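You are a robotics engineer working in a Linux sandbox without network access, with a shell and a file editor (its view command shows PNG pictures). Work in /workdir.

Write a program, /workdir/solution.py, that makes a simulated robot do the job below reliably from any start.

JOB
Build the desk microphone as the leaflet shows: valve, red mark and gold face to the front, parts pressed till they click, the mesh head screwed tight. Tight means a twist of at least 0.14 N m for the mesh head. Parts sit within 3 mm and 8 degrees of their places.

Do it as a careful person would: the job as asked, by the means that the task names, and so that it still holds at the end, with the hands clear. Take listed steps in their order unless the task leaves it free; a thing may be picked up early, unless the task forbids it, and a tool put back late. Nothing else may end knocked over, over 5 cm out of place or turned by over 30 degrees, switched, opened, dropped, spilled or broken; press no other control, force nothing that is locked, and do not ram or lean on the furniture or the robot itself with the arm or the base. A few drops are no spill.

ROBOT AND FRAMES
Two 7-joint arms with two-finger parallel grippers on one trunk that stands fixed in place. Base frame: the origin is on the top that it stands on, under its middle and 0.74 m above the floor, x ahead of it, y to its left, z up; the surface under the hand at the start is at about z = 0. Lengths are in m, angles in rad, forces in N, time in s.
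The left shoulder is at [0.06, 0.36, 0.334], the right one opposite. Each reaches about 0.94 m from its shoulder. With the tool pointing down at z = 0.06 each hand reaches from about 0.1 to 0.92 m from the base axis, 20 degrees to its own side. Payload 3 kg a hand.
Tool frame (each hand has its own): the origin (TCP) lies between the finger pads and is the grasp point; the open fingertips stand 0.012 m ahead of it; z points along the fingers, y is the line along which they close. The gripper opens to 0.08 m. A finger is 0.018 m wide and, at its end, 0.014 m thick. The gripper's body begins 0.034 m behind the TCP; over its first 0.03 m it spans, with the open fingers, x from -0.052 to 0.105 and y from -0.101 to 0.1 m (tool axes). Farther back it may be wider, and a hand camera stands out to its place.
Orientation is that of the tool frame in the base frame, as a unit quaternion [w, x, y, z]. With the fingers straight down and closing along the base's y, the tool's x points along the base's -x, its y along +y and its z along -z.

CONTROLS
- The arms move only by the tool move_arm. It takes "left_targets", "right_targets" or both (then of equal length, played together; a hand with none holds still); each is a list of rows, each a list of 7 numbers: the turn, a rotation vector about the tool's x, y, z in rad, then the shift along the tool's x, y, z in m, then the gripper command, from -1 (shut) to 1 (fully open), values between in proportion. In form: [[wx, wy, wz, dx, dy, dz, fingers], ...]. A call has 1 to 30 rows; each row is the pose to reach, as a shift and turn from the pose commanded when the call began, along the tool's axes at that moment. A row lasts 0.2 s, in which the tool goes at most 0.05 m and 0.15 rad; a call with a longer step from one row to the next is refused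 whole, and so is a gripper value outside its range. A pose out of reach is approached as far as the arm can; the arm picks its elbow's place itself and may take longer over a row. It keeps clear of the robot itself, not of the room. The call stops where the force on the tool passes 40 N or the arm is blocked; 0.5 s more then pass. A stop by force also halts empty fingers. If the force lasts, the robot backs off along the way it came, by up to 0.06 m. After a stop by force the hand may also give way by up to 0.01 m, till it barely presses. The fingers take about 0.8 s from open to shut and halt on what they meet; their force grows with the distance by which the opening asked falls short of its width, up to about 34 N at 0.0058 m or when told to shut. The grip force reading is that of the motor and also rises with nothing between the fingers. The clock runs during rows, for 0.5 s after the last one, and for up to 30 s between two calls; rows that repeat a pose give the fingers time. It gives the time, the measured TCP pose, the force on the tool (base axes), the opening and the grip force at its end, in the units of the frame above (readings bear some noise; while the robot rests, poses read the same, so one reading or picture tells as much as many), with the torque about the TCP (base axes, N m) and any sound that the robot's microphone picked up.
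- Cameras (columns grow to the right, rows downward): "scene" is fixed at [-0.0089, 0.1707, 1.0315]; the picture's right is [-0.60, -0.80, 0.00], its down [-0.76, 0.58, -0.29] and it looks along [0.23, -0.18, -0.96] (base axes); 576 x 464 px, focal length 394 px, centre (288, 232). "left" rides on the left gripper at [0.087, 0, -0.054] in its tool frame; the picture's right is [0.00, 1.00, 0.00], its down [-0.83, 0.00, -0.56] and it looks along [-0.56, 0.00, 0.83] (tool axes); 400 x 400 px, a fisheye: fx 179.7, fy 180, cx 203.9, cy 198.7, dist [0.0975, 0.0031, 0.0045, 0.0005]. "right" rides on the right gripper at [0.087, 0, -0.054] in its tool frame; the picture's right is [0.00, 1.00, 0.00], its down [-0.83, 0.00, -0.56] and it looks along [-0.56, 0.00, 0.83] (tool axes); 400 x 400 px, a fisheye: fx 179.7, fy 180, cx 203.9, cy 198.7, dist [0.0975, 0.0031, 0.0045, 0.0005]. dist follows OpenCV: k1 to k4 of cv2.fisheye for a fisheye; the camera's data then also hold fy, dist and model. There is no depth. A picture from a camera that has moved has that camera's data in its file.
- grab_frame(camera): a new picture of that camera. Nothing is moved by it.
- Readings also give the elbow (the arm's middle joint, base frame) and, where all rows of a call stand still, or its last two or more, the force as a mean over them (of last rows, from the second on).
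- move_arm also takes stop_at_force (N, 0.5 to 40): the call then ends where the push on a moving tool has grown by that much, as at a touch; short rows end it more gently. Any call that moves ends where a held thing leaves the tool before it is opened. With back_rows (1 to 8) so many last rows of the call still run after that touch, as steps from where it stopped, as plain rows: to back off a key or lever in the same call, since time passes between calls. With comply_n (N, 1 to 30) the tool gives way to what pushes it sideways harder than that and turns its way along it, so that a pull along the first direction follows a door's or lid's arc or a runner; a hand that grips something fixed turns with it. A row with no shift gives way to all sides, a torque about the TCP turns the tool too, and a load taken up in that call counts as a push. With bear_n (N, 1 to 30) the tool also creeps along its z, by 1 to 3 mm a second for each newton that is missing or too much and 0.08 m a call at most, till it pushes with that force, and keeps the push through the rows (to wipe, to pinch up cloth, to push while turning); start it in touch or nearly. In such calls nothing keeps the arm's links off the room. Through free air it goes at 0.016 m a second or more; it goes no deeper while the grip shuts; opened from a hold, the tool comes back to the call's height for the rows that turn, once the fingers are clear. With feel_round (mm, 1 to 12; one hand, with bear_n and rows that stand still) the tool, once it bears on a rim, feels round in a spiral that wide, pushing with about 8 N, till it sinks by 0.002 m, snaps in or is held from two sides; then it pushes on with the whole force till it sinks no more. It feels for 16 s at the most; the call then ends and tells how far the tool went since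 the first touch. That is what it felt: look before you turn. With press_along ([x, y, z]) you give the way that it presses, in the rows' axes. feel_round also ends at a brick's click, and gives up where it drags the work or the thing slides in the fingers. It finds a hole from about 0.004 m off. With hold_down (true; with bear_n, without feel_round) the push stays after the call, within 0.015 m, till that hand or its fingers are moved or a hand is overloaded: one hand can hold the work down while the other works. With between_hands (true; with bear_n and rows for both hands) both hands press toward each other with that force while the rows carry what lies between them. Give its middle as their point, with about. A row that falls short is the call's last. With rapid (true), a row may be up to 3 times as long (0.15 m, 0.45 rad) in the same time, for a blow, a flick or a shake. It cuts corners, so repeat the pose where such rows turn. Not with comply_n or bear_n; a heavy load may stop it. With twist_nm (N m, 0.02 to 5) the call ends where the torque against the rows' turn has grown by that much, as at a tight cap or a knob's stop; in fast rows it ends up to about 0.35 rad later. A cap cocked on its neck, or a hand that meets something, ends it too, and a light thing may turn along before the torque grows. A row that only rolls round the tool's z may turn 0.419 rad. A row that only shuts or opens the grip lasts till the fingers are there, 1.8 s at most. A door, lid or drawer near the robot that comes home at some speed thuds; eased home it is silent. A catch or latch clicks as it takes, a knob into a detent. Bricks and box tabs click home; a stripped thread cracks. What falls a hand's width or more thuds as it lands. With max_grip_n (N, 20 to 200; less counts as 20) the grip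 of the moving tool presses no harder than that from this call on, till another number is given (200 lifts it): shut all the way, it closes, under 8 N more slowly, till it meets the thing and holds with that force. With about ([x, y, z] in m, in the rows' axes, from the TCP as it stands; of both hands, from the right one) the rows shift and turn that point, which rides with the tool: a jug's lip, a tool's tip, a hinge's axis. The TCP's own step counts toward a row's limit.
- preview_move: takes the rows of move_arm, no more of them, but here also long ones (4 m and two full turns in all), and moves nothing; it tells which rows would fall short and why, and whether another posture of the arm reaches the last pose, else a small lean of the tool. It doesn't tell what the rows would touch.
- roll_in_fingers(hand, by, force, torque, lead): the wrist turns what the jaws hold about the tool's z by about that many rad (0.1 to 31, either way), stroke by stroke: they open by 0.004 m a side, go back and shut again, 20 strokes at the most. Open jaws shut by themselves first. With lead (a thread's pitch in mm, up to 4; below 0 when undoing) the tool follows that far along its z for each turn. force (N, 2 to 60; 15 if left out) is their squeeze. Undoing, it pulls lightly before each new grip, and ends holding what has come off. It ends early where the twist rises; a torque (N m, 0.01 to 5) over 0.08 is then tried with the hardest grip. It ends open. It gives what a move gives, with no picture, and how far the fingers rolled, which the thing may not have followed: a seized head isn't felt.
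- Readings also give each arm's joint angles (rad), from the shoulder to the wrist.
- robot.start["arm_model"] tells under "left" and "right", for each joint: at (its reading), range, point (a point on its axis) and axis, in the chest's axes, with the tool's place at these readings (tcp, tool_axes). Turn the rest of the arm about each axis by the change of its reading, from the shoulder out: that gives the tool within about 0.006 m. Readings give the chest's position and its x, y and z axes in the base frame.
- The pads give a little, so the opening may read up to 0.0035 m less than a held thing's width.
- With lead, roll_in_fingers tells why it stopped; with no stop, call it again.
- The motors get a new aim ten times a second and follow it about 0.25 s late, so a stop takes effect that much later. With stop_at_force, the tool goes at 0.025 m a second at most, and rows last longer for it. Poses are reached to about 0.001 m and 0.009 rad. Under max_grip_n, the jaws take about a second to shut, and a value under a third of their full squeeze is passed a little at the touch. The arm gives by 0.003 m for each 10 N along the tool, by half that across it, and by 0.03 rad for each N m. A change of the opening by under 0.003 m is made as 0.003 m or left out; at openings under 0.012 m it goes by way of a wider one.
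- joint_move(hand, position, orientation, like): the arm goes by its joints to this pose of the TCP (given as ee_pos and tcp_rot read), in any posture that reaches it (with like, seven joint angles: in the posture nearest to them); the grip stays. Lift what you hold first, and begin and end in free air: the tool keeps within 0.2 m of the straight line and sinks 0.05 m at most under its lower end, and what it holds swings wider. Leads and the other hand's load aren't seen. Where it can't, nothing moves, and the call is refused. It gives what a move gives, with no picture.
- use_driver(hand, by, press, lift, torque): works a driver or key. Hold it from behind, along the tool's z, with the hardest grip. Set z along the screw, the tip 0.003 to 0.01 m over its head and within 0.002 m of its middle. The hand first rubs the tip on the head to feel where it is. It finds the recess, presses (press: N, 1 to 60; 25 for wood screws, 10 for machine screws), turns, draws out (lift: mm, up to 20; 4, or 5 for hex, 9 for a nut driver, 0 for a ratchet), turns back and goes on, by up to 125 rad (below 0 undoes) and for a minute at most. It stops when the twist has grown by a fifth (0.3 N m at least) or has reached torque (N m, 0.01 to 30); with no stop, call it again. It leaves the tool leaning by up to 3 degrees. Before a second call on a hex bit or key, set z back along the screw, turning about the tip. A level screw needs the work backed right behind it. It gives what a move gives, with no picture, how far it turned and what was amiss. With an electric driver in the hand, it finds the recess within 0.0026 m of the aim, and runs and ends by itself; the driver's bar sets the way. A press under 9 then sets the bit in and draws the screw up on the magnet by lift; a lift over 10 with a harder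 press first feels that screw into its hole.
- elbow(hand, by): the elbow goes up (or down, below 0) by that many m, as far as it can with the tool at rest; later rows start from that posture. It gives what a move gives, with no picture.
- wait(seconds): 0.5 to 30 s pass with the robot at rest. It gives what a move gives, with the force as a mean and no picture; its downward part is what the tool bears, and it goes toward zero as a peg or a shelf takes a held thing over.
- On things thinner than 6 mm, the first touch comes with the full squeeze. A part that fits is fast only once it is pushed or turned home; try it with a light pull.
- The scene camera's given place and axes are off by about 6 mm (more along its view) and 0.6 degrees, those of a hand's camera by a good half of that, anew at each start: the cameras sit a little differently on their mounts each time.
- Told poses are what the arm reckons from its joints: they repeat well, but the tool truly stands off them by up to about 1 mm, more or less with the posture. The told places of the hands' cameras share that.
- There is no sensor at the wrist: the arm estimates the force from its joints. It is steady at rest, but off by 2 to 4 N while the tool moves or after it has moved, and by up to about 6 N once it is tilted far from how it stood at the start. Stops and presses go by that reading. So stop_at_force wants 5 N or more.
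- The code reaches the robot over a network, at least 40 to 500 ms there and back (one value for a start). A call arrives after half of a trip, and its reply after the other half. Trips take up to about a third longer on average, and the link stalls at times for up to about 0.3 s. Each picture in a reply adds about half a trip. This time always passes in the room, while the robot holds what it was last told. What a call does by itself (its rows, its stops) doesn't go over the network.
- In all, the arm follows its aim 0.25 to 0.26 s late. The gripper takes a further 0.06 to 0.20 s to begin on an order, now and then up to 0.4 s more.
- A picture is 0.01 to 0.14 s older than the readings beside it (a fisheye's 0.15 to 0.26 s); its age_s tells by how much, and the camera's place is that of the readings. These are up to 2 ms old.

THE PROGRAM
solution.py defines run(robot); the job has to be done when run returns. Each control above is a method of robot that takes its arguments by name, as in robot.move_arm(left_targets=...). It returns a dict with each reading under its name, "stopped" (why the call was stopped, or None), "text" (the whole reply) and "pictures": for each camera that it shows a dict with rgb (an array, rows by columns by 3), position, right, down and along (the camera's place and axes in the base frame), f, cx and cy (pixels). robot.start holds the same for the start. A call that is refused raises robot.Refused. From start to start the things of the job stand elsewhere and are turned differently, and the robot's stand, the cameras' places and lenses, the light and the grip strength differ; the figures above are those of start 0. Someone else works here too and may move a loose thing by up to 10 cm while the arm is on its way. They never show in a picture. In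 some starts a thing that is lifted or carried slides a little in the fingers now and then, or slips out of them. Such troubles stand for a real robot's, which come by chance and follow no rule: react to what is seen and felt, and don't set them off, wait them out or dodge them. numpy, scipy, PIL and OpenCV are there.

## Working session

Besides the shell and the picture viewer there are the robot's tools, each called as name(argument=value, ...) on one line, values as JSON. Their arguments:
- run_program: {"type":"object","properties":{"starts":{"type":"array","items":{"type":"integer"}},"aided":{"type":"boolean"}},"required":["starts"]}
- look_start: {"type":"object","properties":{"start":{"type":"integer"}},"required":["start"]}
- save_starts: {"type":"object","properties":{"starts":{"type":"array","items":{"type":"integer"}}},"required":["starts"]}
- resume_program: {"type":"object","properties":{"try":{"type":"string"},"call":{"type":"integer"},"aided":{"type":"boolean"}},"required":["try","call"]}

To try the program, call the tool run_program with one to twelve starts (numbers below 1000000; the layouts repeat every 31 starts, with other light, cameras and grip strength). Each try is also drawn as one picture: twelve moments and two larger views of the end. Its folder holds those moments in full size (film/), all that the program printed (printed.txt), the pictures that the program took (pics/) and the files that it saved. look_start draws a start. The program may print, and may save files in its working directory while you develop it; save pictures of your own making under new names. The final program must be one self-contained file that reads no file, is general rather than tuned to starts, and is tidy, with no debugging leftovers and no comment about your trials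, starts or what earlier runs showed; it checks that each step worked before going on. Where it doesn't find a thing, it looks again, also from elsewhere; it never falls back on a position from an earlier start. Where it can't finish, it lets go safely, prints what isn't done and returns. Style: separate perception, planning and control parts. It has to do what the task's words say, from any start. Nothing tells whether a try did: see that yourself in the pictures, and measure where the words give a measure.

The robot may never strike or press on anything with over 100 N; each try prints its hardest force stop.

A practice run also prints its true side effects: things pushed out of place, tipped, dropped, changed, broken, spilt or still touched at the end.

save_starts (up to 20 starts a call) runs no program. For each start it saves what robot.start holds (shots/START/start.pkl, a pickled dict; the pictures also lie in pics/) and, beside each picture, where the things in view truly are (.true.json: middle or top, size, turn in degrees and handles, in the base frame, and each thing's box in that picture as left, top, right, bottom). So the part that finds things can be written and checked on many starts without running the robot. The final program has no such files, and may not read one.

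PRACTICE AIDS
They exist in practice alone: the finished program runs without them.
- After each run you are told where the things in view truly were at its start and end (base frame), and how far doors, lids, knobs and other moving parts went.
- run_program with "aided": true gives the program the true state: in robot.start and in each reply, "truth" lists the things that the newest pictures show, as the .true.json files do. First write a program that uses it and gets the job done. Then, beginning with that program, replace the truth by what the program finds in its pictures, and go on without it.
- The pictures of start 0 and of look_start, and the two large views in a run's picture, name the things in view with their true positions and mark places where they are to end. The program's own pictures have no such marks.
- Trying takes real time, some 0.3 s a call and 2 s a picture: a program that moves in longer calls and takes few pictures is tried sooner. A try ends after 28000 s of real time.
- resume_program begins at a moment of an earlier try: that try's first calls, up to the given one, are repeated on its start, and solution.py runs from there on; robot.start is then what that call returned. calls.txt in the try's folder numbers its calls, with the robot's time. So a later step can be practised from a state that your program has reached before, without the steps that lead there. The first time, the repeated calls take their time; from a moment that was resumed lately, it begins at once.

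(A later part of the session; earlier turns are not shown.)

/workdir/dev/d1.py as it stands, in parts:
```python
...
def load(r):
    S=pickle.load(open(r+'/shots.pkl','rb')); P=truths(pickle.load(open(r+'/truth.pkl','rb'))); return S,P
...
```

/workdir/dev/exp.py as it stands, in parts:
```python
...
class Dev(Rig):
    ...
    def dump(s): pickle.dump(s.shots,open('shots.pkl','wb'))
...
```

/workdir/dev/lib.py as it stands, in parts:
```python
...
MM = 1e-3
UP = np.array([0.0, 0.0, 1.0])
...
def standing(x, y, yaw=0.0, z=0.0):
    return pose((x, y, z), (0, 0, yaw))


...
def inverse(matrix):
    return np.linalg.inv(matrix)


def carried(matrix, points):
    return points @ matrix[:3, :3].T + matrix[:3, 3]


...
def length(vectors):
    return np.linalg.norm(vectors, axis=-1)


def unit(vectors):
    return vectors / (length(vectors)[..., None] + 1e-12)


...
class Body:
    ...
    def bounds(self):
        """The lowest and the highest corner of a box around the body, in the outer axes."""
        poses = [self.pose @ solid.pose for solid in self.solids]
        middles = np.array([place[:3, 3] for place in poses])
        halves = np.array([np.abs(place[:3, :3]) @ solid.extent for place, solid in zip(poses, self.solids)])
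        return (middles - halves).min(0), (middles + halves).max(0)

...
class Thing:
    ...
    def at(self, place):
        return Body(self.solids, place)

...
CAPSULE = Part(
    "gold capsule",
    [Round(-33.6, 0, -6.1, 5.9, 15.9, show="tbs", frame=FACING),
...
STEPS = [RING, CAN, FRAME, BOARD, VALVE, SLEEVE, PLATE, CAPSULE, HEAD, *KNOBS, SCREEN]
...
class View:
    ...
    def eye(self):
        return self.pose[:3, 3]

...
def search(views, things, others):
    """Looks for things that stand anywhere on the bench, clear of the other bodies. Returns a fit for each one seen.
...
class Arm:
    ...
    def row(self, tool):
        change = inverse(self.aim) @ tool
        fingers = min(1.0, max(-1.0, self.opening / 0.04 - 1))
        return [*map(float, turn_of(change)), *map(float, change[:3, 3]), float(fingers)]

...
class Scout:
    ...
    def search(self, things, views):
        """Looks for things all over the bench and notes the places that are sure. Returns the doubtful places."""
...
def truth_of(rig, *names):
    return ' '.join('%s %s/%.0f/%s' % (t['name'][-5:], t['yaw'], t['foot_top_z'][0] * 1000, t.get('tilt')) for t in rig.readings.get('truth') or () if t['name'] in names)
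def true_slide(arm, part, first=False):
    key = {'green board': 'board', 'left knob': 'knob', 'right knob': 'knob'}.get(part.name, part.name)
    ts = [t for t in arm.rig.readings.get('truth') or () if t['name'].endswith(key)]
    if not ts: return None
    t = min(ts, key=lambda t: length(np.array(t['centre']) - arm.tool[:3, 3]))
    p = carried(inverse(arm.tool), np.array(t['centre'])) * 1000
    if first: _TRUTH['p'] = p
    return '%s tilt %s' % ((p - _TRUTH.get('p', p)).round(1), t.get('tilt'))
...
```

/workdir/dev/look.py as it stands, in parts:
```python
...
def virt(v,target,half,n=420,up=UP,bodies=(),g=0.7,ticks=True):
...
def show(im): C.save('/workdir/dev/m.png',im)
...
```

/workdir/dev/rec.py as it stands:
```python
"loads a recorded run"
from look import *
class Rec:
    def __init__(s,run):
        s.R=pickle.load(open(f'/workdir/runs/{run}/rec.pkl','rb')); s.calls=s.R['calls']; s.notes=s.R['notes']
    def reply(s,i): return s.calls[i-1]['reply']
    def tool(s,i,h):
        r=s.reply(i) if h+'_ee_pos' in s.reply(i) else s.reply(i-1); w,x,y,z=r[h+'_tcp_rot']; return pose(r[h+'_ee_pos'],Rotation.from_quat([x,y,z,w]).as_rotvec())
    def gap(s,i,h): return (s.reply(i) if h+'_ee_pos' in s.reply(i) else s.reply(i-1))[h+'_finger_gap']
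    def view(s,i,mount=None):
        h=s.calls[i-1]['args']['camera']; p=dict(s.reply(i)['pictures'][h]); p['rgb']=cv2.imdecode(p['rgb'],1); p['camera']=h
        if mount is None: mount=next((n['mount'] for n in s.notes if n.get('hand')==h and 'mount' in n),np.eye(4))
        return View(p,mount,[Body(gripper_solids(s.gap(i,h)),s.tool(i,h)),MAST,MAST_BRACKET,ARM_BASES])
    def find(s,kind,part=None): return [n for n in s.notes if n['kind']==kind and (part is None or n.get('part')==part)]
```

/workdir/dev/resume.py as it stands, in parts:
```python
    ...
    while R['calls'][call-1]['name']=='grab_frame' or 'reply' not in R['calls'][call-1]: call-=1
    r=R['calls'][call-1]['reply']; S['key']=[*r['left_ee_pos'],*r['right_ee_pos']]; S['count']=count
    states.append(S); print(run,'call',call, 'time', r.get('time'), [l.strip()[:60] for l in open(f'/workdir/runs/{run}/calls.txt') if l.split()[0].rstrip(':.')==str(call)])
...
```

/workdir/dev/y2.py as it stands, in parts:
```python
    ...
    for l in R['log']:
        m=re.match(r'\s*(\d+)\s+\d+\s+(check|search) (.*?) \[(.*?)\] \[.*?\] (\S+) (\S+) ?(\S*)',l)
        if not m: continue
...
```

```bash
cd /workdir; dev/L 065_start122 170 | sed -n '/fit the pop screen/,$p' | grep -v "~ move_arm STOP" | head -48; grep -h "FAKE" runs/065*/log.txt | cut -c1-150
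```

```text
859 0 ----- fit the pop screen
859 0 plan pop screen left cost 5.30 pitch 30 [1. 0.7 0.3 1.5 0. 0.5 -0.4] slack 4
863 0 face [315.8 -405. 5.] [0. 0. -0.4] 0.89 89 [189.676 -372.92 292.875]
866 0 racked [316.4 -404.8 5.] [-0. -0.1 -0.4] 0.83 116
870 0 racked [316.5 -404.4 5.] [-0. -0.1 -0.4] 0.82 141
870 0 at grip [-0.3 0. 0.2] [-0.2 0.2 -0.]
871 1251 gripped gap 5.5 44.80 [0.3, 0.1, 0.7]
877 0 TRUE SLIDE [9.5 -1. 16.4] tilt 1
877 0 held [-0.7 0.6 0.] [-0. -0.1 0.1] 0.54 slid [0. -0. 0.] [-0. -0. -0.] 0.54
881 0 TRUE SLIDE [10. -0.2 17.1] tilt 1
881 0 held [-0.6 0.8 -0.1] [-0. -0.1 0.1] 0.54 slid [0. 0. 0.] [0. -0. -0.] 0.54
881 0 check foot [281.6 -53.1 0.] [0. 0. -4.8] 0.88 52
885 0 TRUE SLIDE [9.9 0.7 16.5] tilt 0
885 0 held [0.1 1.2 -0.] [-0.1 0.1 0.1] 0.50 slid [0. -0. 0.] [-0. -0. 0.] 0.50
885 0 check foot [281.9 -53.3 0.] [0. 0. -4.7] 0.91 51
887 1271 ~ move_arm heard: snap
887 1271 before [-0.8 -0. -1.] [0.1 -0. 0.1]
888 1272 touch 18.7 [-0.7, 3.8, 2.8] [-0.513 0.718]
890 1274 borne 18.7 [-0.2, 2.4, 9.0] [-0.513 0.818]
893 1278 ~ move_arm heard: pop
895 1280 ~ move_arm heard: snap STOP 2 (left hand): 
895 1280 touch 18.9 [-4.6, 1.4, -1.3] [-0.013 -0.082]
897 1282 borne 18.9 [-4.9, 5.3, 6.4] [-0.113 -0.182]
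899 1285 ~ move_arm heard: pop
902 1289 touch 20.3 [-1.0, -0.1, 2.3] [0.687 -0.182]
904 1291 borne 19.5 [-1.5, 0.7, 9.1] [1.487 -0.782]
909 1297 touch 20.3 [-0.3, -1.3, 1.9] [-0.013 0.518]
911 1299 borne 19.7 [0.0, 0.4, 8.8] [0.387 -0.382]
916 1304 touch 20.0 [0.7, 0.8, 2.2] [-0.813 -0.682]
918 1306 borne 19.7 [0.0, 1.9, 10.1] [-0.913 -1.182]
923 1311 touch 20.0 [0.2, 0.3, 2.5] [-0.013 -1.082]
925 1313 borne 19.6 [-0.1, 2.1, 9.4] [-0.213 -1.582]
929 1318 touch 20.1 [-0.1, 0.5, 2.5] [0.287 -1.482]
931 1320 borne 19.6 [-0.9, 1.7, 10.2] [1.087 -1.782]
936 1325 touch 20.3 [0.8, 0.1, 4.1] [2.087 -0.382]
938 1327 borne 19.5 [0.2, 1.6, 10.3] [2.887 -0.982]
943 1333 touch 20.0 [0.7, -0.6, 4.5] [1.387 0.318]
945 1334 borne 19.7 [0.1, -0.5, 8.9] [1.787 0.018]
949 1339 touch 19.9 [-0.2, -0.9, 1.6] [0.287 1.218]
951 1341 borne 19.5 [-1.1, -0.2, 9.2] [0.487 0.018]
955 1346 touch 19.7 [-0.7, -0.3, 0.5] [-1.013 0.818]
957 1348 borne 19.7 [-1.5, 1.6, 9.2] [-1.213 0.018]
962 1353 touch 19.9 [-0.8, -1.2, 1.5] [-2.213 -0.182]
964 1355 borne 19.4 [-0.9, 1.0, 10.1] [-2.113 -1.082]
968 1360 touch 19.5 [0.0, 0.0, 2.5] [-1.513 -1.082]
970 1361 borne 19.7 [-0.7, 1.2, 9.2] [-1.513 -2.982]
975 1367 touch 19.9 [0.2, -1.1, 2.2] [0.187 -1.782]
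977 1369 borne 19.4 [-0.2, 0.6, 10.5] [0.887 -2.382]
196  256 FAKE drop transformer can from [ 0.426 -0.087  0.103] speed 0.06
199  260 FAKE fell [([0.425, -0.087, 0.016], 0)]
559  681 FAKE drop mesh head from [0.148 0.035 0.105] speed 0.15
562  685 FAKE fell [([0.283, 0.07, 0.026], 90)]
288  411 FAKE drop body sleeve from [0.396 0.002 0.321] speed 0.16
291  416 FAKE fell [([0.382, -0.239, 0.027], 90)]
 73  125 FAKE drop damper ring from [0.248 0.101 0.105] speed 0.17
 76  129 FAKE fell [([0.249, 0.098, 0.005], 0)]
134  214 FAKE drop transformer can from [0.369 0.004 0.092] speed 0.10
137  218 FAKE fell [([0.362, -0.027, 0.015], 90)]
122  177 FAKE drop transformer can from [0.326 0.087 0.099] speed 0.15
125  181 FAKE fell [([0.305, 0.095, 0.015], 90)]
473  670 FAKE drop body sleeve from [0.35  0.337 0.119] speed 0.07
476  674 FAKE fell [([0.346, 0.339, 0.035], 0)]
121  182 FAKE drop transformer can from [0.245 0.068 0.095] speed 0.07
124  187 FAKE fell [([0.263, 0.022, 0.015], 90)]
272  432 FAKE drop frame from [ 0.136 -0.167  0.14 ] speed 0.11
275  436 FAKE fell [([0.127, -0.163, 0.041], 0)]
421  611 FAKE drop body sleeve from [0.339 0.22  0.172] speed 0.15
424  615 FAKE fell [([0.371, 0.2, 0.027], 90)]
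863 1173 FAKE drop left knob from [0.265 0.077 0.099] speed 0.11
866 1178 FAKE fell [([0.285, 0.112, 0.009], 180), ([0.243, 0.221, 0.009], 0)]
116  174 FAKE drop transformer can from [0.375 0.049 0.096] speed 0.12
119  178 FAKE fell [([0.368, 0.032, 0.016], 0)]
317  451 FAKE drop body sleeve from [0.194 0.297 0.114] speed 0.19
320  456 FAKE fell [([0.19, 0.288, 0.035], 0)]
472  673 FAKE drop mesh head from [0.219 0.183 0.117] speed 0.08
475  678 FAKE fell [([0.226, 0.172, 0.032], 0)]
278  345 FAKE drop body sleeve from [0.292 0.259 0.158] speed 0.13
281  349 FAKE fell [([0.307, 0.356, 0.027], 90)]
774 1177 FAKE drop mesh head from [0.2   0.175 0.116] speed 0.19
777 1182 FAKE fell [([0.199, 0.176, 0.032], 0)]
1089 1551 FAKE drop left knob from [0.293 0.059 0.095] speed 0.17
1092 1555 FAKE fell [([0.427, 0.008, 0.011], 90), ([0.173, 0.482, 0.011], 90)]
```

```bash
cd /workdir; dev/L 065_start132 230 | sed -n '/fit the body sleeve/,$p' | grep -v "~ move_arm STOP" | grep -v redness | head -90
```

```text
456 0 ----- fit the body sleeve
456 0 plan body sleeve left cost 3.21 pitch -30 [0.5 0. -0.3 2.7 -0.2 0.9 -0.2] slack 4
461 0 check body sleeve [346.6 338.1 0.] [0. 0. 0.1] 0.90 142
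465 0 check body sleeve [346.4 338.5 0.] [0. 0. 0.1] 0.82 180
465 0 at grip [-0.3 -0.1 -0.1] [-0.1 0.1 -0.1]
466 663 gripped gap 53.6 32.60 [-1.0, 1.2, 2.6]
472 0 TRUE SLIDE [-0.6 -0.6 -0.6] tilt 0
472 0 held [-0. -0.7 -0.6] [0. -0.1 0.] 0.84 slid [0.1 -0.1 0.] [-0.1 -0.1 -0.] 0.85
473 670 FAKE drop body sleeve from [0.35 0.337 0.119] speed 0.07
476 674 FAKE fell [([0.346, 0.339, 0.035], 0)]
476 674 TROUBLE dropped
482 0 search body sleeve [346.4 339.4 0.] [0. 0. 0.] 0.60 0.46 1
485 0 search body sleeve [346.4 338.9 0.] [0. 0. 0.1] 0.63 0.49 2
485 0 plan body sleeve left cost 3.21 pitch -30 [0.6 0. -0.4 2.7 -0.2 0.9 -0.2] slack 4
491 0 check body sleeve [346.7 337.5 0.] [0. 0. 0.1] 0.89 142
495 0 check body sleeve [346.5 337.7 0.] [0. 0. 0.1] 0.83 179
495 0 at grip [-0.2 0.2 0.1] [-0. 0. -0.1]
496 708 gripped gap 53.6 32.70 [-1.3, -1.7, 0.1]
502 0 TRUE SLIDE [-0.1 0.4 -0.1] tilt 0
502 0 held [0.3 -1.1 -0.3] [0. -0.1 0.] 0.83 slid [0.1 -0. -0.1] [-0. -0.1 -0.] 0.83
506 0 TRUE SLIDE [-0.8 1. -0.6] tilt 0
506 0 held [0.5 -0.3 -0.3] [0. 0.1 0.] 0.90 slid [0. -0. -0.2] [0. 0. 0.] 0.90
506 0 check foot [306.1 -26.3 0.] [0. 0. -6.] 0.90 78
506 0 base frame [-0.1 0.2 0.] [0. 0. 0.] 0.58 22
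510 0 TRUE SLIDE [-0.7 0.2 0.5] tilt 0
510 0 held [0.6 -0.3 -0.4] [0. 0.3 0.] 0.88 slid [0. -0. -0.1] [0. -0. 0.] 0.88
510 0 check foot [306.1 -26.2 0.] [0. 0. -5.9] 0.92 74
510 0 base frame [-0.1 0.1 0.] [0. 0. 0.] 0.75 30
512 727 before [0.4 0.4 -0.4] [0.2 0.1 0.]
514 734 touch 0.8 [-2.3, 0.8, 0.2] [0.452 0.136]
520 738 press 0.8:-4,2,6 0.8:-1,1,7 0.8:-2,2,10 0.8:-2,2,10 0.8:-1,-1,11 0.8:-2,1,15
525 0 after [-0.1 0.1 1.] [0. 0. -0.] 0.73 99
525 0 ----- fit the head plate
525 0 plan head plate left cost 3.85 pitch 25 [0.8 0.6 0.7 2.2 0. 0.2 -0.9] slack 5
529 0 check head plate [127.4 -239.8 0.] [0. 0. -34.4] 0.65 106
533 0 check head plate [128.2 -237.9 0.] [0. 0. -35.2] 0.59 141
533 0 at grip [-2.4 0.4 0.5] [-0.1 0.1 0.]
535 757 gripped gap 52.9 33.20 [-0.8, 0.2, -1.8]
541 0 TRUE SLIDE [0.9 -0.3 0.9] tilt 0
541 0 held [-0.4 -0.1 0.2] [-0. 0. 0.] 0.53 slid [-0. -0.1 -0.] [0.1 0. -0.] 0.57
544 0 TRUE SLIDE [1. -1.2 0.8] tilt 1
544 0 held [-0.7 -0.2 0.3] [-0. 0.1 0.] 0.60 slid [0. -0.2 -0.] [0.1 -0. 0.] 0.59
544 0 check foot [307.6 -26.7 0.] [0. 0. -6.1] 0.86 77
544 0 base body sleeve [-0. -0.3 0.] [0. 0. 0.] 0.65 152
548 0 TRUE SLIDE [0.5 0. 1.5] tilt 1
548 0 held [-0.5 -0.2 0.4] [-0. 0.1 0.] 0.62 slid [0. -0.3 -0.1] [0.1 -0. 0.] 0.64
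548 0 check foot [307.3 -25.8 0.] [0. 0. -6.] 0.94 88
548 0 base body sleeve [0.2 -0.8 0.] [0. 0. 0.] 0.55 106
550 775 before [-0.1 -0.3 0.2] [-0. 0.2 -0.1]
552 778 touch 5.3 [-2.3, 2.3, -1.1] [0.002 -0.382]
554 779 borne 5.0 [0.9, 4.0, 5.8] [0.002 0.018]
560 785 touch 6.2 [0.1, 0.9, -2.1] [1.302 -0.882]
562 787 borne 5.8 [2.0, 3.9, 7.6] [2.102 -1.782]
568 792 touch 5.3 [-1.2, 0.5, 0.1] [1.002 0.318]
570 794 borne 3.3 [-1.5, 5.0, 4.5] [0.502 0.918]
584 806 press 3.1:-1,3,7 3.1:-3,4,11 3.1:-0,5,10 3.1:-1,6,14 3.0:-1,3,17 3.0:-1,3,17 3.0:-2,4,21 2.7:-2,5,24 2.7:-2,5,24 2.3:-3,0,26 2.2:-2,1,27 1.8:-3,2,29 1.5:-3,2,30
586 808 TROUBLE the head plate does not click
589 0 TRUE SLIDE [-0.1 -1.1 -0.2] tilt 6
589 0 held [0.3 -0.2 0.] [0. -0.2 -0.] 0.33 slid [0.4 -3.2 1.6] [-5.8 -0. -0.] 0.67
590 813 TROUBLE the head plate has slid in the fingers
593 0 TRUE SLIDE [0.2 -0.3 -0.3] tilt 1
593 0 held [-0.4 0.1 -0.1] [-0. -0.1 0.] 0.36 slid [0.4 -3.1 0.8] [-6.6 -0. -0.] 0.74
595 824 down -0.3
597 826 plan head plate left cost 3.85 pitch 25 [0.7 0.6 0.7 2.2 -0. 0.2 -0.9] slack 5
601 0 check head plate [127.9 -239.5 -0.] [0. -0. -35.1] 0.68 104
605 0 check head plate [128.8 -238. -0.] [0. -0. -35.] 0.60 140
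605 0 at grip [-1.9 0.2 0.8] [0. -0. 0.2]
607 837 gripped gap 52.9 32.50 [0.9, -1.7, -0.8]
613 0 TRUE SLIDE [-0.7 -0.4 0.7] tilt 0
613 0 held [-0.3 0.1 0.3] [-0. -0.1 0.] 0.57 slid [0.1 -0.3 -0.] [-0.1 0. 0.] 0.60
616 0 TRUE SLIDE [0.5 -0.5 1.2] tilt 0
616 0 held [-0.5 0. 0.2] [-0. 0. 0.] 0.65 slid [-0. 0. -0.] [0.1 0. 0.] 0.67
616 0 check foot [307.5 -26. 0.] [0. 0. -6.] 0.93 73
616 0 base body sleeve [0.3 -0.4 0.] [0. 0. 0.] 0.68 152
620 0 TRUE SLIDE [0.4 -0.7 1.2] tilt 0
620 0 held [-0.6 -0.1 0.3] [-0. -0.1 0.] 0.66 slid [0. -0.2 -0.] [-0. 0. 0.] 0.69
620 0 check foot [307.2 -26. 0.] [0. 0. -6.1] 0.93 77
620 0 base body sleeve [0.4 -0.5 0.] [0. 0. 0.] 0.61 106
622 856 before [-0.5 0.4 0.1] [-0.1 0.1 0.1]
624 858 touch 3.1 [0.5, 1.6, 0.6] [0.244 0.648]
644 875 press 3.0:1,7,8 2.9:0,4,6 2.7:-2,4,11 1.6:-1,4,8 1.5:-0,2,10 1.4:-1,3,14 1.3:-1,4,17 1.2:-1,3,17 0.2:-1,4,16 0.2:-1,3,17 0.2:-2,4,21 0.0:-3,5,24 0.0:-2,1,24 -0.7:-5,4,27 -1.1:-0,2,25 -1.2:-0,2,26 -1.5:-1,3,30 -2.9:0,0,28 
646 878 TROUBLE the head plate does not click
649 0 TRUE SLIDE [-1.7 -0.5 -4.8] tilt 0
649 0 held [-0.1 -0.1 -0.1] [-0. 0.1 0.] 0.25 slid [0.2 2.5 -2.2] [6.2 0. 0.] 0.60
650 882 TROUBLE the head plate has slid in the fingers
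651 884 ~ joint_move heard: pop stop: stopped (left hand): the force on the tool passed its limit at 40 N (the readings are from
651 884 TROUBLE the left arm did not get through: the force on the tool passed its limit at 40 N (the readings are from after the stop)
654 0 TRUE SLIDE [0.8 -0.4 -14.3] tilt 56
654 0 held [-0.7 0. -0.3] [0. 0.1 -0.] 0.19 slid [-0.1 5. -10.2] [10. 0.1 0.] 0.46
656 890 down 58.4
```

```bash
cd /workdir; dev/L 065_start132 200 | sed -n '/fit the frame/,/fit the body sleeve/p' | grep -E "\-\-\-|touch|borne|press|after|heard|base|before"; cd dev; python - <<'EOF'
from rec import *
r=Rec('065_start132')
for i in (525,548,589,620,649):
    print(i,[(t['name'][-6:],t['centre'],t['yaw'],t.get('tilt'),t['foot_top_z']) for t in r.reply(i)['truth'] if t['name'][-5:] in('plate','leeve','frame','board',' foot','valve')])
for i in range(644,652):
    c=r.calls[i-1]; q=c['reply']; print(i,c['name'],q.get('left_ee_pos'),q.get('left_wrist_force'),q.get('left_finger_gap'),q.get('heard'),(q.get('stopped') or '')[:80])
T=np.array([0.318,-0.026,0.115])
show(row([virt(r.view(i),T,0.05,380) for i in (525,548,589,649)]))
EOF
```

```text
328 0 ----- fit the frame
353 534 before [-0.1 -0.2 -0.3] [0. 0. 0.]
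355 537 touch 1.4 [-0.5, 0.1, -1.7] [-0.255 0.174]
363 544 ~ move_arm heard: snap
363 544 press 1.2:-2,1,6 1.2:-2,2,8 1.2:-2,2,8 1.1:-1,3,11 1.1:-2,4,14 1.0:-1,2,16 1.0:-2,2,18 0.1:-4,3,19
368 0 after [0.1 0.1 0.4] [0. 0. -0.2] 0.74 167
368 0 ----- fit the green board
390 0 base frame [0. -0.3 0.] [0. 0. 0.] 0.78 108
393 0 base frame [0.2 -0.2 0.] [0. 0. 0.] 0.78 110
394 576 before [0. -0.3 0.] [0.1 0. 0.3]
395 577 touch 59.2 [0.1, -0.1, 2.7] [-0.379 0.052]
397 579 borne 59.0 [0.2, -0.3, 9.7] [-0.179 -0.248]
403 589 touch 0.2 [-2.5, 0.3, 1.5] [0.121 -1.048]
407 593 press 0.2:-3,0,6 0.1:-3,1,9 0.1:-3,2,12 0.1:-4,2,15
412 0 after [-0.2 0. 0.] [0. 0. -0.2] 0.40 7
412 0 ----- fit the glass valve
432 0 base frame [0.3 0.1 0.] [0. 0. 0.] 0.63 87
435 0 base frame [0.6 0.1 0.] [0. 0. 0.] 0.63 96
437 628 before [0.3 -0.5 0.] [-0.1 0.1 -0.]
439 630 touch 5.0 [-0.7, 0.8, 1.4] [0.051 0.47]
441 632 borne 2.6 [-2.4, 0.1, -0.2] [-0.049 0.47]
451 641 ~ move_arm heard: snap
451 641 press 1.9:-1,0,3 1.8:-2,1,5 1.8:-2,2,8 1.8:-3,3,10 1.7:-3,1,12 1.7:-3,2,15 1.6:-4,3,17 1.6:-4,3,17 0.7:-3,5,17
456 0 after [0. 0.3 0.] [0. 0. 0.] 0.54 8
456 0 ----- fit the body sleeve
525 [('e foot', [0.306, -0.024, 0.025], -96.0, 0, [0.0, 0.05]), (' board', [0.327, -0.027, 0.089], -96.0, 0, [0.061, 0.117]), ('sleeve', [0.318, -0.026, 0.091], -97.0, 0, [0.056, 0.126]), (' frame', [0.318, -0.026, 0.079], -96.0, 0, [0.038, 0.12]), (' valve', [0.306, -0.024, 0.085], 115.0, 0, [0.062, 0.108]), (' plate', [0.126, -0.238, 0.011], -125.0, 0, [0.0, 0.021])]
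548 [('e foot', [0.306, -0.024, 0.025], -96.0, 0, [0.0, 0.05]), (' board', [0.327, -0.027, 0.089], -96.0, 0, [0.061, 0.117]), ('sleeve', [0.318, -0.026, 0.091], -97.0, 0, [0.056, 0.126]), (' frame', [0.318, -0.026, 0.079], -96.0, 0, [0.038, 0.12]), (' valve', [0.306, -0.024, 0.085], 115.0, 0, [0.062, 0.108]), (' plate', [0.32, -0.03, 0.14], -96.0, 1, [0.129, 0.151])]
589 [('e foot', [0.306, -0.024, 0.025], -96.0, 0, [0.0, 0.05]), (' board', [0.327, -0.027, 0.089], -96.0, 0, [0.061, 0.117]), ('sleeve', [0.319, -0.026, 0.091], -98.0, 0, [0.056, 0.126]), (' frame', [0.318, -0.026, 0.079], -96.0, 0, [0.038, 0.12]), (' valve', [0.306, -0.024, 0.085], 115.0, 0, [0.062, 0.108]), (' plate', [0.318, -0.029, 0.163], -96.0, 6, [0.149, 0.176])]
620 [('e foot', [0.306, -0.024, 0.025], -96.0, 0, [0.0, 0.05]), (' board', [0.327, -0.027, 0.089], -96.0, 0, [0.061, 0.117]), ('sleeve', [0.319, -0.026, 0.091], -98.0, 0, [0.056, 0.126]), (' frame', [0.318, -0.026, 0.079], -96.0, 0, [0.038, 0.12]), (' valve', [0.306, -0.024, 0.085], 115.0, 0, [0.062, 0.108]), (' plate', [0.319, -0.029, 0.14], -96.0, 0, [0.129, 0.151])]
649 [('e foot', [0.306, -0.024, 0.025], -96.0, 0, [0.0, 0.05]), (' board', [0.327, -0.027, 0.089], -96.0, 0, [0.061, 0.117]), ('sleeve', [0.318, -0.026, 0.127], -96.0, 0, [0.092, 0.162]), (' frame', [0.318, -0.026, 0.079], -96.0, 0, [0.038, 0.12]), (' valve', [0.306, -0.024, 0.085], 115.0, 0, [0.062, 0.108]), (' plate', [0.318, -0.027, 0.167], -96.0, 0, [0.156, 0.177])]
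644 move_arm [0.3196, -0.0241, 0.1381] [-3.3, 6.9, 32.6] 0.0533 None 
645 move_arm [0.3189, -0.023, 0.1378] [-2.4, 4.2, -1.3] 0.0533 None 
646 move_arm [0.3191, -0.0235, 0.1727] [1.0, 0.7, -4.0] 0.0533 None 
647 joint_move [0.3192, -0.0236, 0.1726] [1.1, 0.7, -4.0] 0.0533 None 
648 wait [0.3192, -0.0236, 0.1726] [1.1, 0.6, -4.0] 0.0533 None 
649 grab_frame None None None None 
650 move_arm [0.3192, -0.0236, 0.1726] [1.1, 0.6, -4.0] 0.0533 None 
651 joint_move [0.2083, -0.2038, 0.1366] [0.4, -0.2, 1.5] 0.0525 pop stopped (left hand): the force on the tool passed its limit at 40 N (the readinggrep: warning: stray \ before -
grep: warning: stray \ before -
```

View /workdir/dev/m.png

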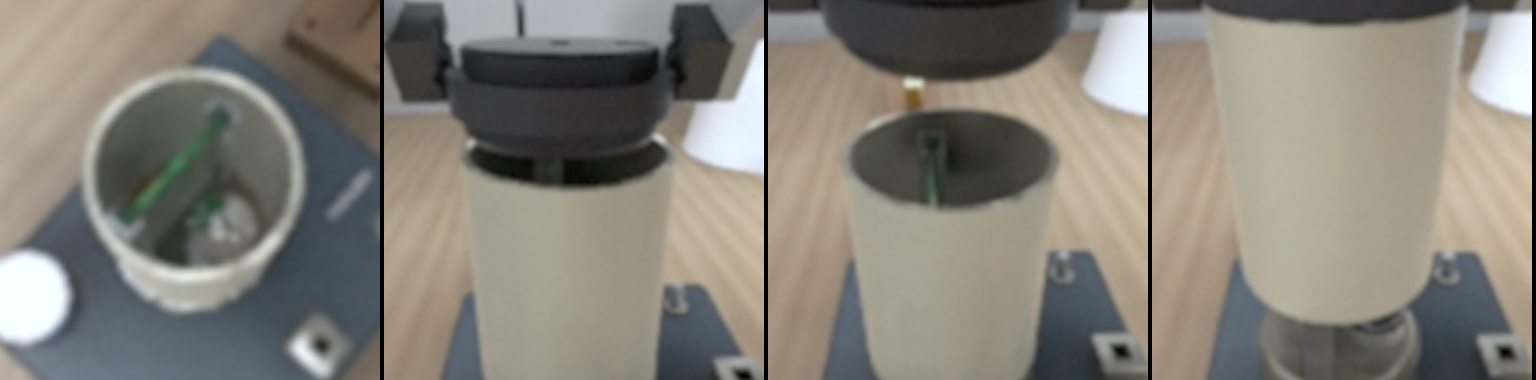

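```bash
cd /workdir/dev; cat > al.py <<'EOF'
"true misalignment at the last look before entering, by part and pitch"
from rec import *
import glob,re,sys,collections
KEY={'damper ring':'ring','transformer can':'can','frame':'frame','body sleeve':'sleeve','head plate':'plate','mesh head':'head','left knob':'knob','right knob':'knob','glass valve':'valve','gold capsule':'capsule','pop screen':'screen','green board':'board'}
out=collections.defaultdict(list); P={p.name:p for p in STEPS}
for d in sorted(sum((glob.glob(f'/workdir/runs/{p}*/rec.pkl') for p in sys.argv[1:]),[])):
    run=d.split('/')[-2]; r=Rec(run); L=r.R['log']; loads=r.find('load'); g=None
    for k,l in enumerate(L):
        if ' at grip ' in l: g=np.array(re.search(r'\[(.*?)\]',l)[1].split(),float)
        if ' before ' not in l: continue
        c=int(l.split()[0]); n=[n for n in loads if n['call']<=c][-1]; h=n['hand']; part=P[n['part']]
        tr=r.reply(n['call']).get('truth') or []; T=r.tool(n['call'],h); T2=r.tool(c,h)
        me=[t for t in tr if t['name'].endswith(KEY[part.name])]; ft=[t for t in tr if t['name'].endswith('foot')]
        if not me or not ft: continue
        me=min(me,key=lambda t:length(np.array(t['centre'])-T[:3,3])); F=standing(*ft[0]['centre'][:2],math.radians(ft[0]['yaw']+90))
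        e=(np.array(me['centre'])+(T2-T)[:3,3]-carried(F,np.array(part.seat)*MM))[:2]*1000
        hd=unit(np.cross(T[:3,1],UP))[:2]; pitch=-math.degrees(math.asin(T[2,0]))
        t=[x.split()[3] for x in L[k+1:k+60] if x.split()[2:3]==['touch'] or '-----' in x]; t=t[:t.index('fit')] if 'fit' in t else t
        out[part.name].append((round(pitch/5)*5,e@hd,e@unit(T[:2,1]),g[0],run[-3:],t[:4]))
for n,v in out.items():
    s=''
    for p in sorted({x[0] for x in v}):
        w=np.array([x[1:4] for x in v if x[0]==p]); s+=' |%d n%d al%.1f±%.1f ac%.1f g%.1f'%(p,len(w),w[:,0].mean(),w[:,0].std(),np.sqrt((w[:,1]**2).mean()),w[:,2].mean())
    print(n[-7:],s)
print(*['%d:%.1f,%.1f g%.1f %s %s'%(*x[:5],'/'.join(x[5])) for x in sorted(out['head plate'])],sep='; ')
EOF
python al.py 05 06
```

```text
er ring  |-40 n1 al0.4±0.0 ac0.3 g0.4 |-20 n17 al-0.4±0.5 ac0.7 g0.1 |-10 n7 al-0.4±0.4 ac0.4 g0.2 |20 n9 al-0.7±1.1 ac0.7 g0.4 |25 n3 al-0.2±0.8 ac0.7 g-0.2
mer can  |-10 n30 al-0.0±0.6 ac0.6 g0.2 |0 n1 al-0.3±0.0 ac0.5 g0.3
frame  |-30 n2 al0.3±0.2 ac1.1 g-0.5 |-20 n3 al-0.4±0.4 ac0.8 g-0.7 |-10 n4 al-0.4±0.4 ac0.7 g-0.5 |0 n19 al-0.4±0.7 ac0.5 g-0.0 |20 n3 al-0.8±0.5 ac0.5 g0.3
n board  |-20 n11 al2.9±3.1 ac3.2 g0.3 |-10 n11 al-0.2±0.6 ac3.5 g0.1 |0 n13 al0.1±0.8 ac3.6 g-0.0 |10 n1 al1.8±0.0 ac2.3 g-0.2
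s valve  |0 n28 al0.6±1.4 ac1.0 g-0.8 |10 n2 al2.0±0.2 ac0.2 g-1.1
 sleeve  |-30 n5 al-0.2±1.0 ac0.7 g-0.0 |-10 n7 al0.1±0.7 ac0.6 g-0.0 |0 n6 al-0.3±0.6 ac0.4 g-0.0 |10 n14 al-1.2±0.8 ac0.8 g0.3 |20 n2 al-2.5±1.3 ac0.7 g0.5
d plate  |-55 n1 al0.4±0.0 ac0.6 g0.3 |-10 n5 al0.5±0.3 ac0.9 g-0.5 |0 n6 al1.0±0.7 ac0.7 g-0.3 |10 n6 al0.7±0.7 ac0.6 g-0.0 |20 n3 al0.6±0.9 ac0.6 g1.0 |25 n4 al2.3±2.0 ac1.2 g-0.8 |30 n1 al1.1±0.0 ac1.2 g-0.3
capsule  |20 n16 al-0.9±0.8 ac0.9 g0.0 |25 n8 al-0.6±0.9 ac0.8 g0.1
sh head  |-20 n7 al9.0±3.9 ac0.7 g0.7 |-10 n12 al-0.9±0.8 ac0.6 g0.1 |0 n7 al-1.0±0.5 ac0.7 g-0.2 |20 n1 al-3.3±0.0 ac1.3 g1.0
ft knob  |-20 n21 al0.9±0.8 ac0.6 g0.2
ht knob  |-30 n2 al-0.6±0.6 ac0.2 g0.2 |-20 n10 al-0.3±0.7 ac0.9 g0.3 |10 n1 al-1.0±0.0 ac0.4 g-0.5 |20 n7 al-1.0±1.3 ac0.9 g0.2
 screen  |20 n4 al-0.0±0.4 ac0.6 g-0.1 |30 n20 al-8.0±15.3 ac0.9 g-0.2 |40 n1 al0.7±0.0 ac0.0 g0.5
-55:0.4,-0.6 g0.3 110 2.0; -10:0.0,-0.7 g-0.8 113 1.2; -10:0.3,0.3 g-0.3 110 0.2; -10:0.4,-0.2 g-0.9 133 1.1; -10:0.6,1.5 g-0.6 110 2.3; -10:1.0,0.9 g0.2 128 1.6; 0:-0.2,-0.5 g-0.7 109 1.0; 0:0.4,0.9 g0.2 114 1.4; 0:1.2,0.0 g-0.4 123 2.6; 0:1.3,0.8 g0.3 136 2.1; 0:1.5,0.9 g-0.1 106 1.5; 0:2.0,-0.3 g-0.9 109 2.7; 10:0.2,0.1 g-0.6 115 1.5; 10:0.3,0.7 g-0.1 112 1.2; 10:0.3,-0.5 g0.0 107 0.9; 10:0.4,-0.7 g0.4 120 1.3; 10:1.1,0.7 g-0.1 112 1.0; 10:2.1,0.4 g0.2 119 3.9; 20:-0.5,-0.3 g1.7 108 1.2; 20:0.8,1.0 g1.3 135 1.5; 20:1.6,0.2 g0.0 121 2.3; 25:-0.4,-0.2 g1.1 118 1.2; 25:1.2,1.2 g-0.2 122 1.3; 25:3.7,1.4 g-1.9 132 3.1; 25:4.8,1.7 g-2.4 132 5.3/6.2/5.3/3.1; 30:1.1,1.2 g-0.3 111 3.0
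```

```bash
cd /workdir/dev; cat > al2.py <<'EOF'
"collects: error along the heading of the held part by the first look, the second, and the fit in the hand"
from rec import *
import glob,re,sys,collections
KEY={'damper ring':'ring','transformer can':'can','frame':'frame','body sleeve':'sleeve','head plate':'plate','mesh head':'head','left knob':'knob','right knob':'knob','glass valve':'valve'}
P={p.name:p for p in STEPS}; D=[]
vec=lambda l,k=0: np.array(re.findall(r'\[(.*?)\]',l)[k].split(),float)
for d in sorted(sum((glob.glob(f'/workdir/runs/{p}*/rec.pkl') for p in sys.argv[1:]),[])):
    run=d.split('/')[-2]; r=Rec(run); L=r.R['log']; loads=r.find('load'); bad=True
    for k,l in enumerate(L):
        if ' plan ' in l: bad=False
        if 'FAKE' in l or 'TROUBLE' in l: bad=True
        if 'TRUE SLIDE [' in l and np.abs(vec(l)).max()>2: bad=True
        if ' before ' not in l or bad: continue
        c=int(l.split()[0]); ns=[n for n in loads if n['call']<=c]; n=ns[-1]; h=n['hand']; part=P[n['part']]
        if part.name not in KEY: continue
        tr=r.reply(n['call']).get('truth') or []; T=r.tool(n['call'],h); T2=r.tool(c,h)
        me=[t for t in tr if t['name'].endswith(KEY[part.name])]; ft=[t for t in tr if t['name'].endswith('foot')]
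        if not me or not ft: continue
        me=min(me,key=lambda t:length(np.array(t['centre'])-T[:3,3])); F=standing(*ft[0]['centre'][:2],math.radians(ft[0]['yaw']+90))
        e=(np.array(me['centre'])-carried(F,np.array(part.seat)*MM))*(1,1,0)   # truth at the last look
        st=[x for x in r.find('standing',part.name) if x['call']<c][-2:]; g=[x for x in r.find('gripped',part.name) if x['call']<c][-1]
        fl=[x for x in L[:k] if 'check foot' in x][-1]; Fe=standing(*vec(fl)[:2]*MM,math.radians(vec(fl,1)[2])); seat=carried(Fe,np.array(part.seat)*MM)
        bl=[x for x in L[k-3:k] if ' base ' in x]
        if bl and float(bl[-1].split()[-2])>=0.5: seat=seat+vec(bl[-1])*MM
        # where the part's middle should be believed to be, at the last look, for no error
        D.append(dict(run=run,part=part.name,hand=h,mount=n['mount'],ideal=seat+e,T=T,Tg=r.tool(g['call'],h),looks=[x['call'] for x in st],places=[x['place'] for x in st],held=g['held'],gcall=g['call'],last=n['call'],h3=n['held'],pitch=-math.degrees(math.asin(T[2,0]))))
pickle.dump(D,open('al.pkl','wb')); print(len(D))
EOF
python al2.py 058 059 06; cat > al3.py <<'EOF'
from rec import *
import collections
D=pickle.load(open('al.pkl','rb')); P={p.name:p for p in STEPS}
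def err(d,held):
    mid=np.mean(P[d['part']].at(np.eye(4)).bounds(),0)*(0,0,1); return 1000*(d['ideal']-carried(d['T']@held,mid))[:2]@unit(np.cross(d['T'][:3,1],UP))[:2]
def table(names,rows):
    print(' '*22,*['%10s'%n for n in names]); G=collections.defaultdict(list)
    for d,v in zip(D,rows):
        g='neg' if d['pitch']<-5 else 'pos' if d['pitch']>14 else 'mid'; G[(d['part'][-4:],g)].append(v); G[('~all',g)].append(v)
    for k in sorted(G):
        w=np.array(G[k]); print('%-14s n%-3d   '%(' '.join(k),len(w)),*['%5.1f±%3.1f '%(c.mean(),c.std()) if k[0]!='~all' else '%4.2f/%3.1f  '%(np.sqrt((c**2).mean()),np.abs(c).max()) for c in w.T])
if __name__=='__main__':
    table(['first','second','in hand'],[[err(d,inverse(d['Tg'])@d['places'][1]),err(d,d['held']),err(d,d['h3'])] for d in D])
EOF
python al3.py
```

```text
238
                            first     second    in hand
 can mid       n1       -0.1±0.0   -0.1±0.0    0.1±0.0 
 can neg       n30       0.1±0.7   -0.1±0.8    0.0±0.6 
alve mid       n30      -0.3±1.4    0.6±1.3    0.7±1.2 
eeve mid       n14       0.2±0.8    0.1±0.9   -0.5±0.7 
eeve neg       n12      -0.3±0.8   -0.2±0.8   -0.1±0.8 
eeve pos       n2       -1.9±0.8   -2.3±0.7   -2.6±0.9 
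head mid       n7       -0.6±0.7   -0.4±0.3   -0.9±0.4 
head neg       n13      -0.5±0.6   -0.6±0.6   -0.8±0.6 
head pos       n1       -1.7±0.0   -2.5±0.0   -2.6±0.0 
knob mid       n1       -1.6±0.0   -1.0±0.0   -1.4±0.0 
knob neg       n31       0.4±1.1    0.2±1.2    0.3±0.9 
knob pos       n6       -0.8±1.3   -1.2±1.4   -0.9±1.2 
late mid       n11       0.4±0.8    0.6±0.8    0.5±0.6 
late neg       n6        0.5±0.6    0.7±0.7    0.6±0.2 
late pos       n8        1.2±0.9    1.5±2.0    1.4±1.6 
rame mid       n19      -0.4±0.6   -0.4±0.7   -0.3±0.6 
rame neg       n9       -0.6±0.7   -0.3±0.6   -0.2±0.5 
rame pos       n3       -0.9±0.5   -1.0±0.2   -1.2±0.3 
ring neg       n24       0.2±0.3    0.1±0.4   -0.4±0.4 
ring pos       n10      -0.2±0.6   -0.3±1.5   -1.0±1.2 
~all mid       n83     1.06/3.7   1.10/3.4   1.06/2.9  
~all neg       n125    0.85/2.3   0.86/2.7   0.76/2.2  
~all pos       n30     1.30/2.9   1.92/5.2   1.84/4.5  
```

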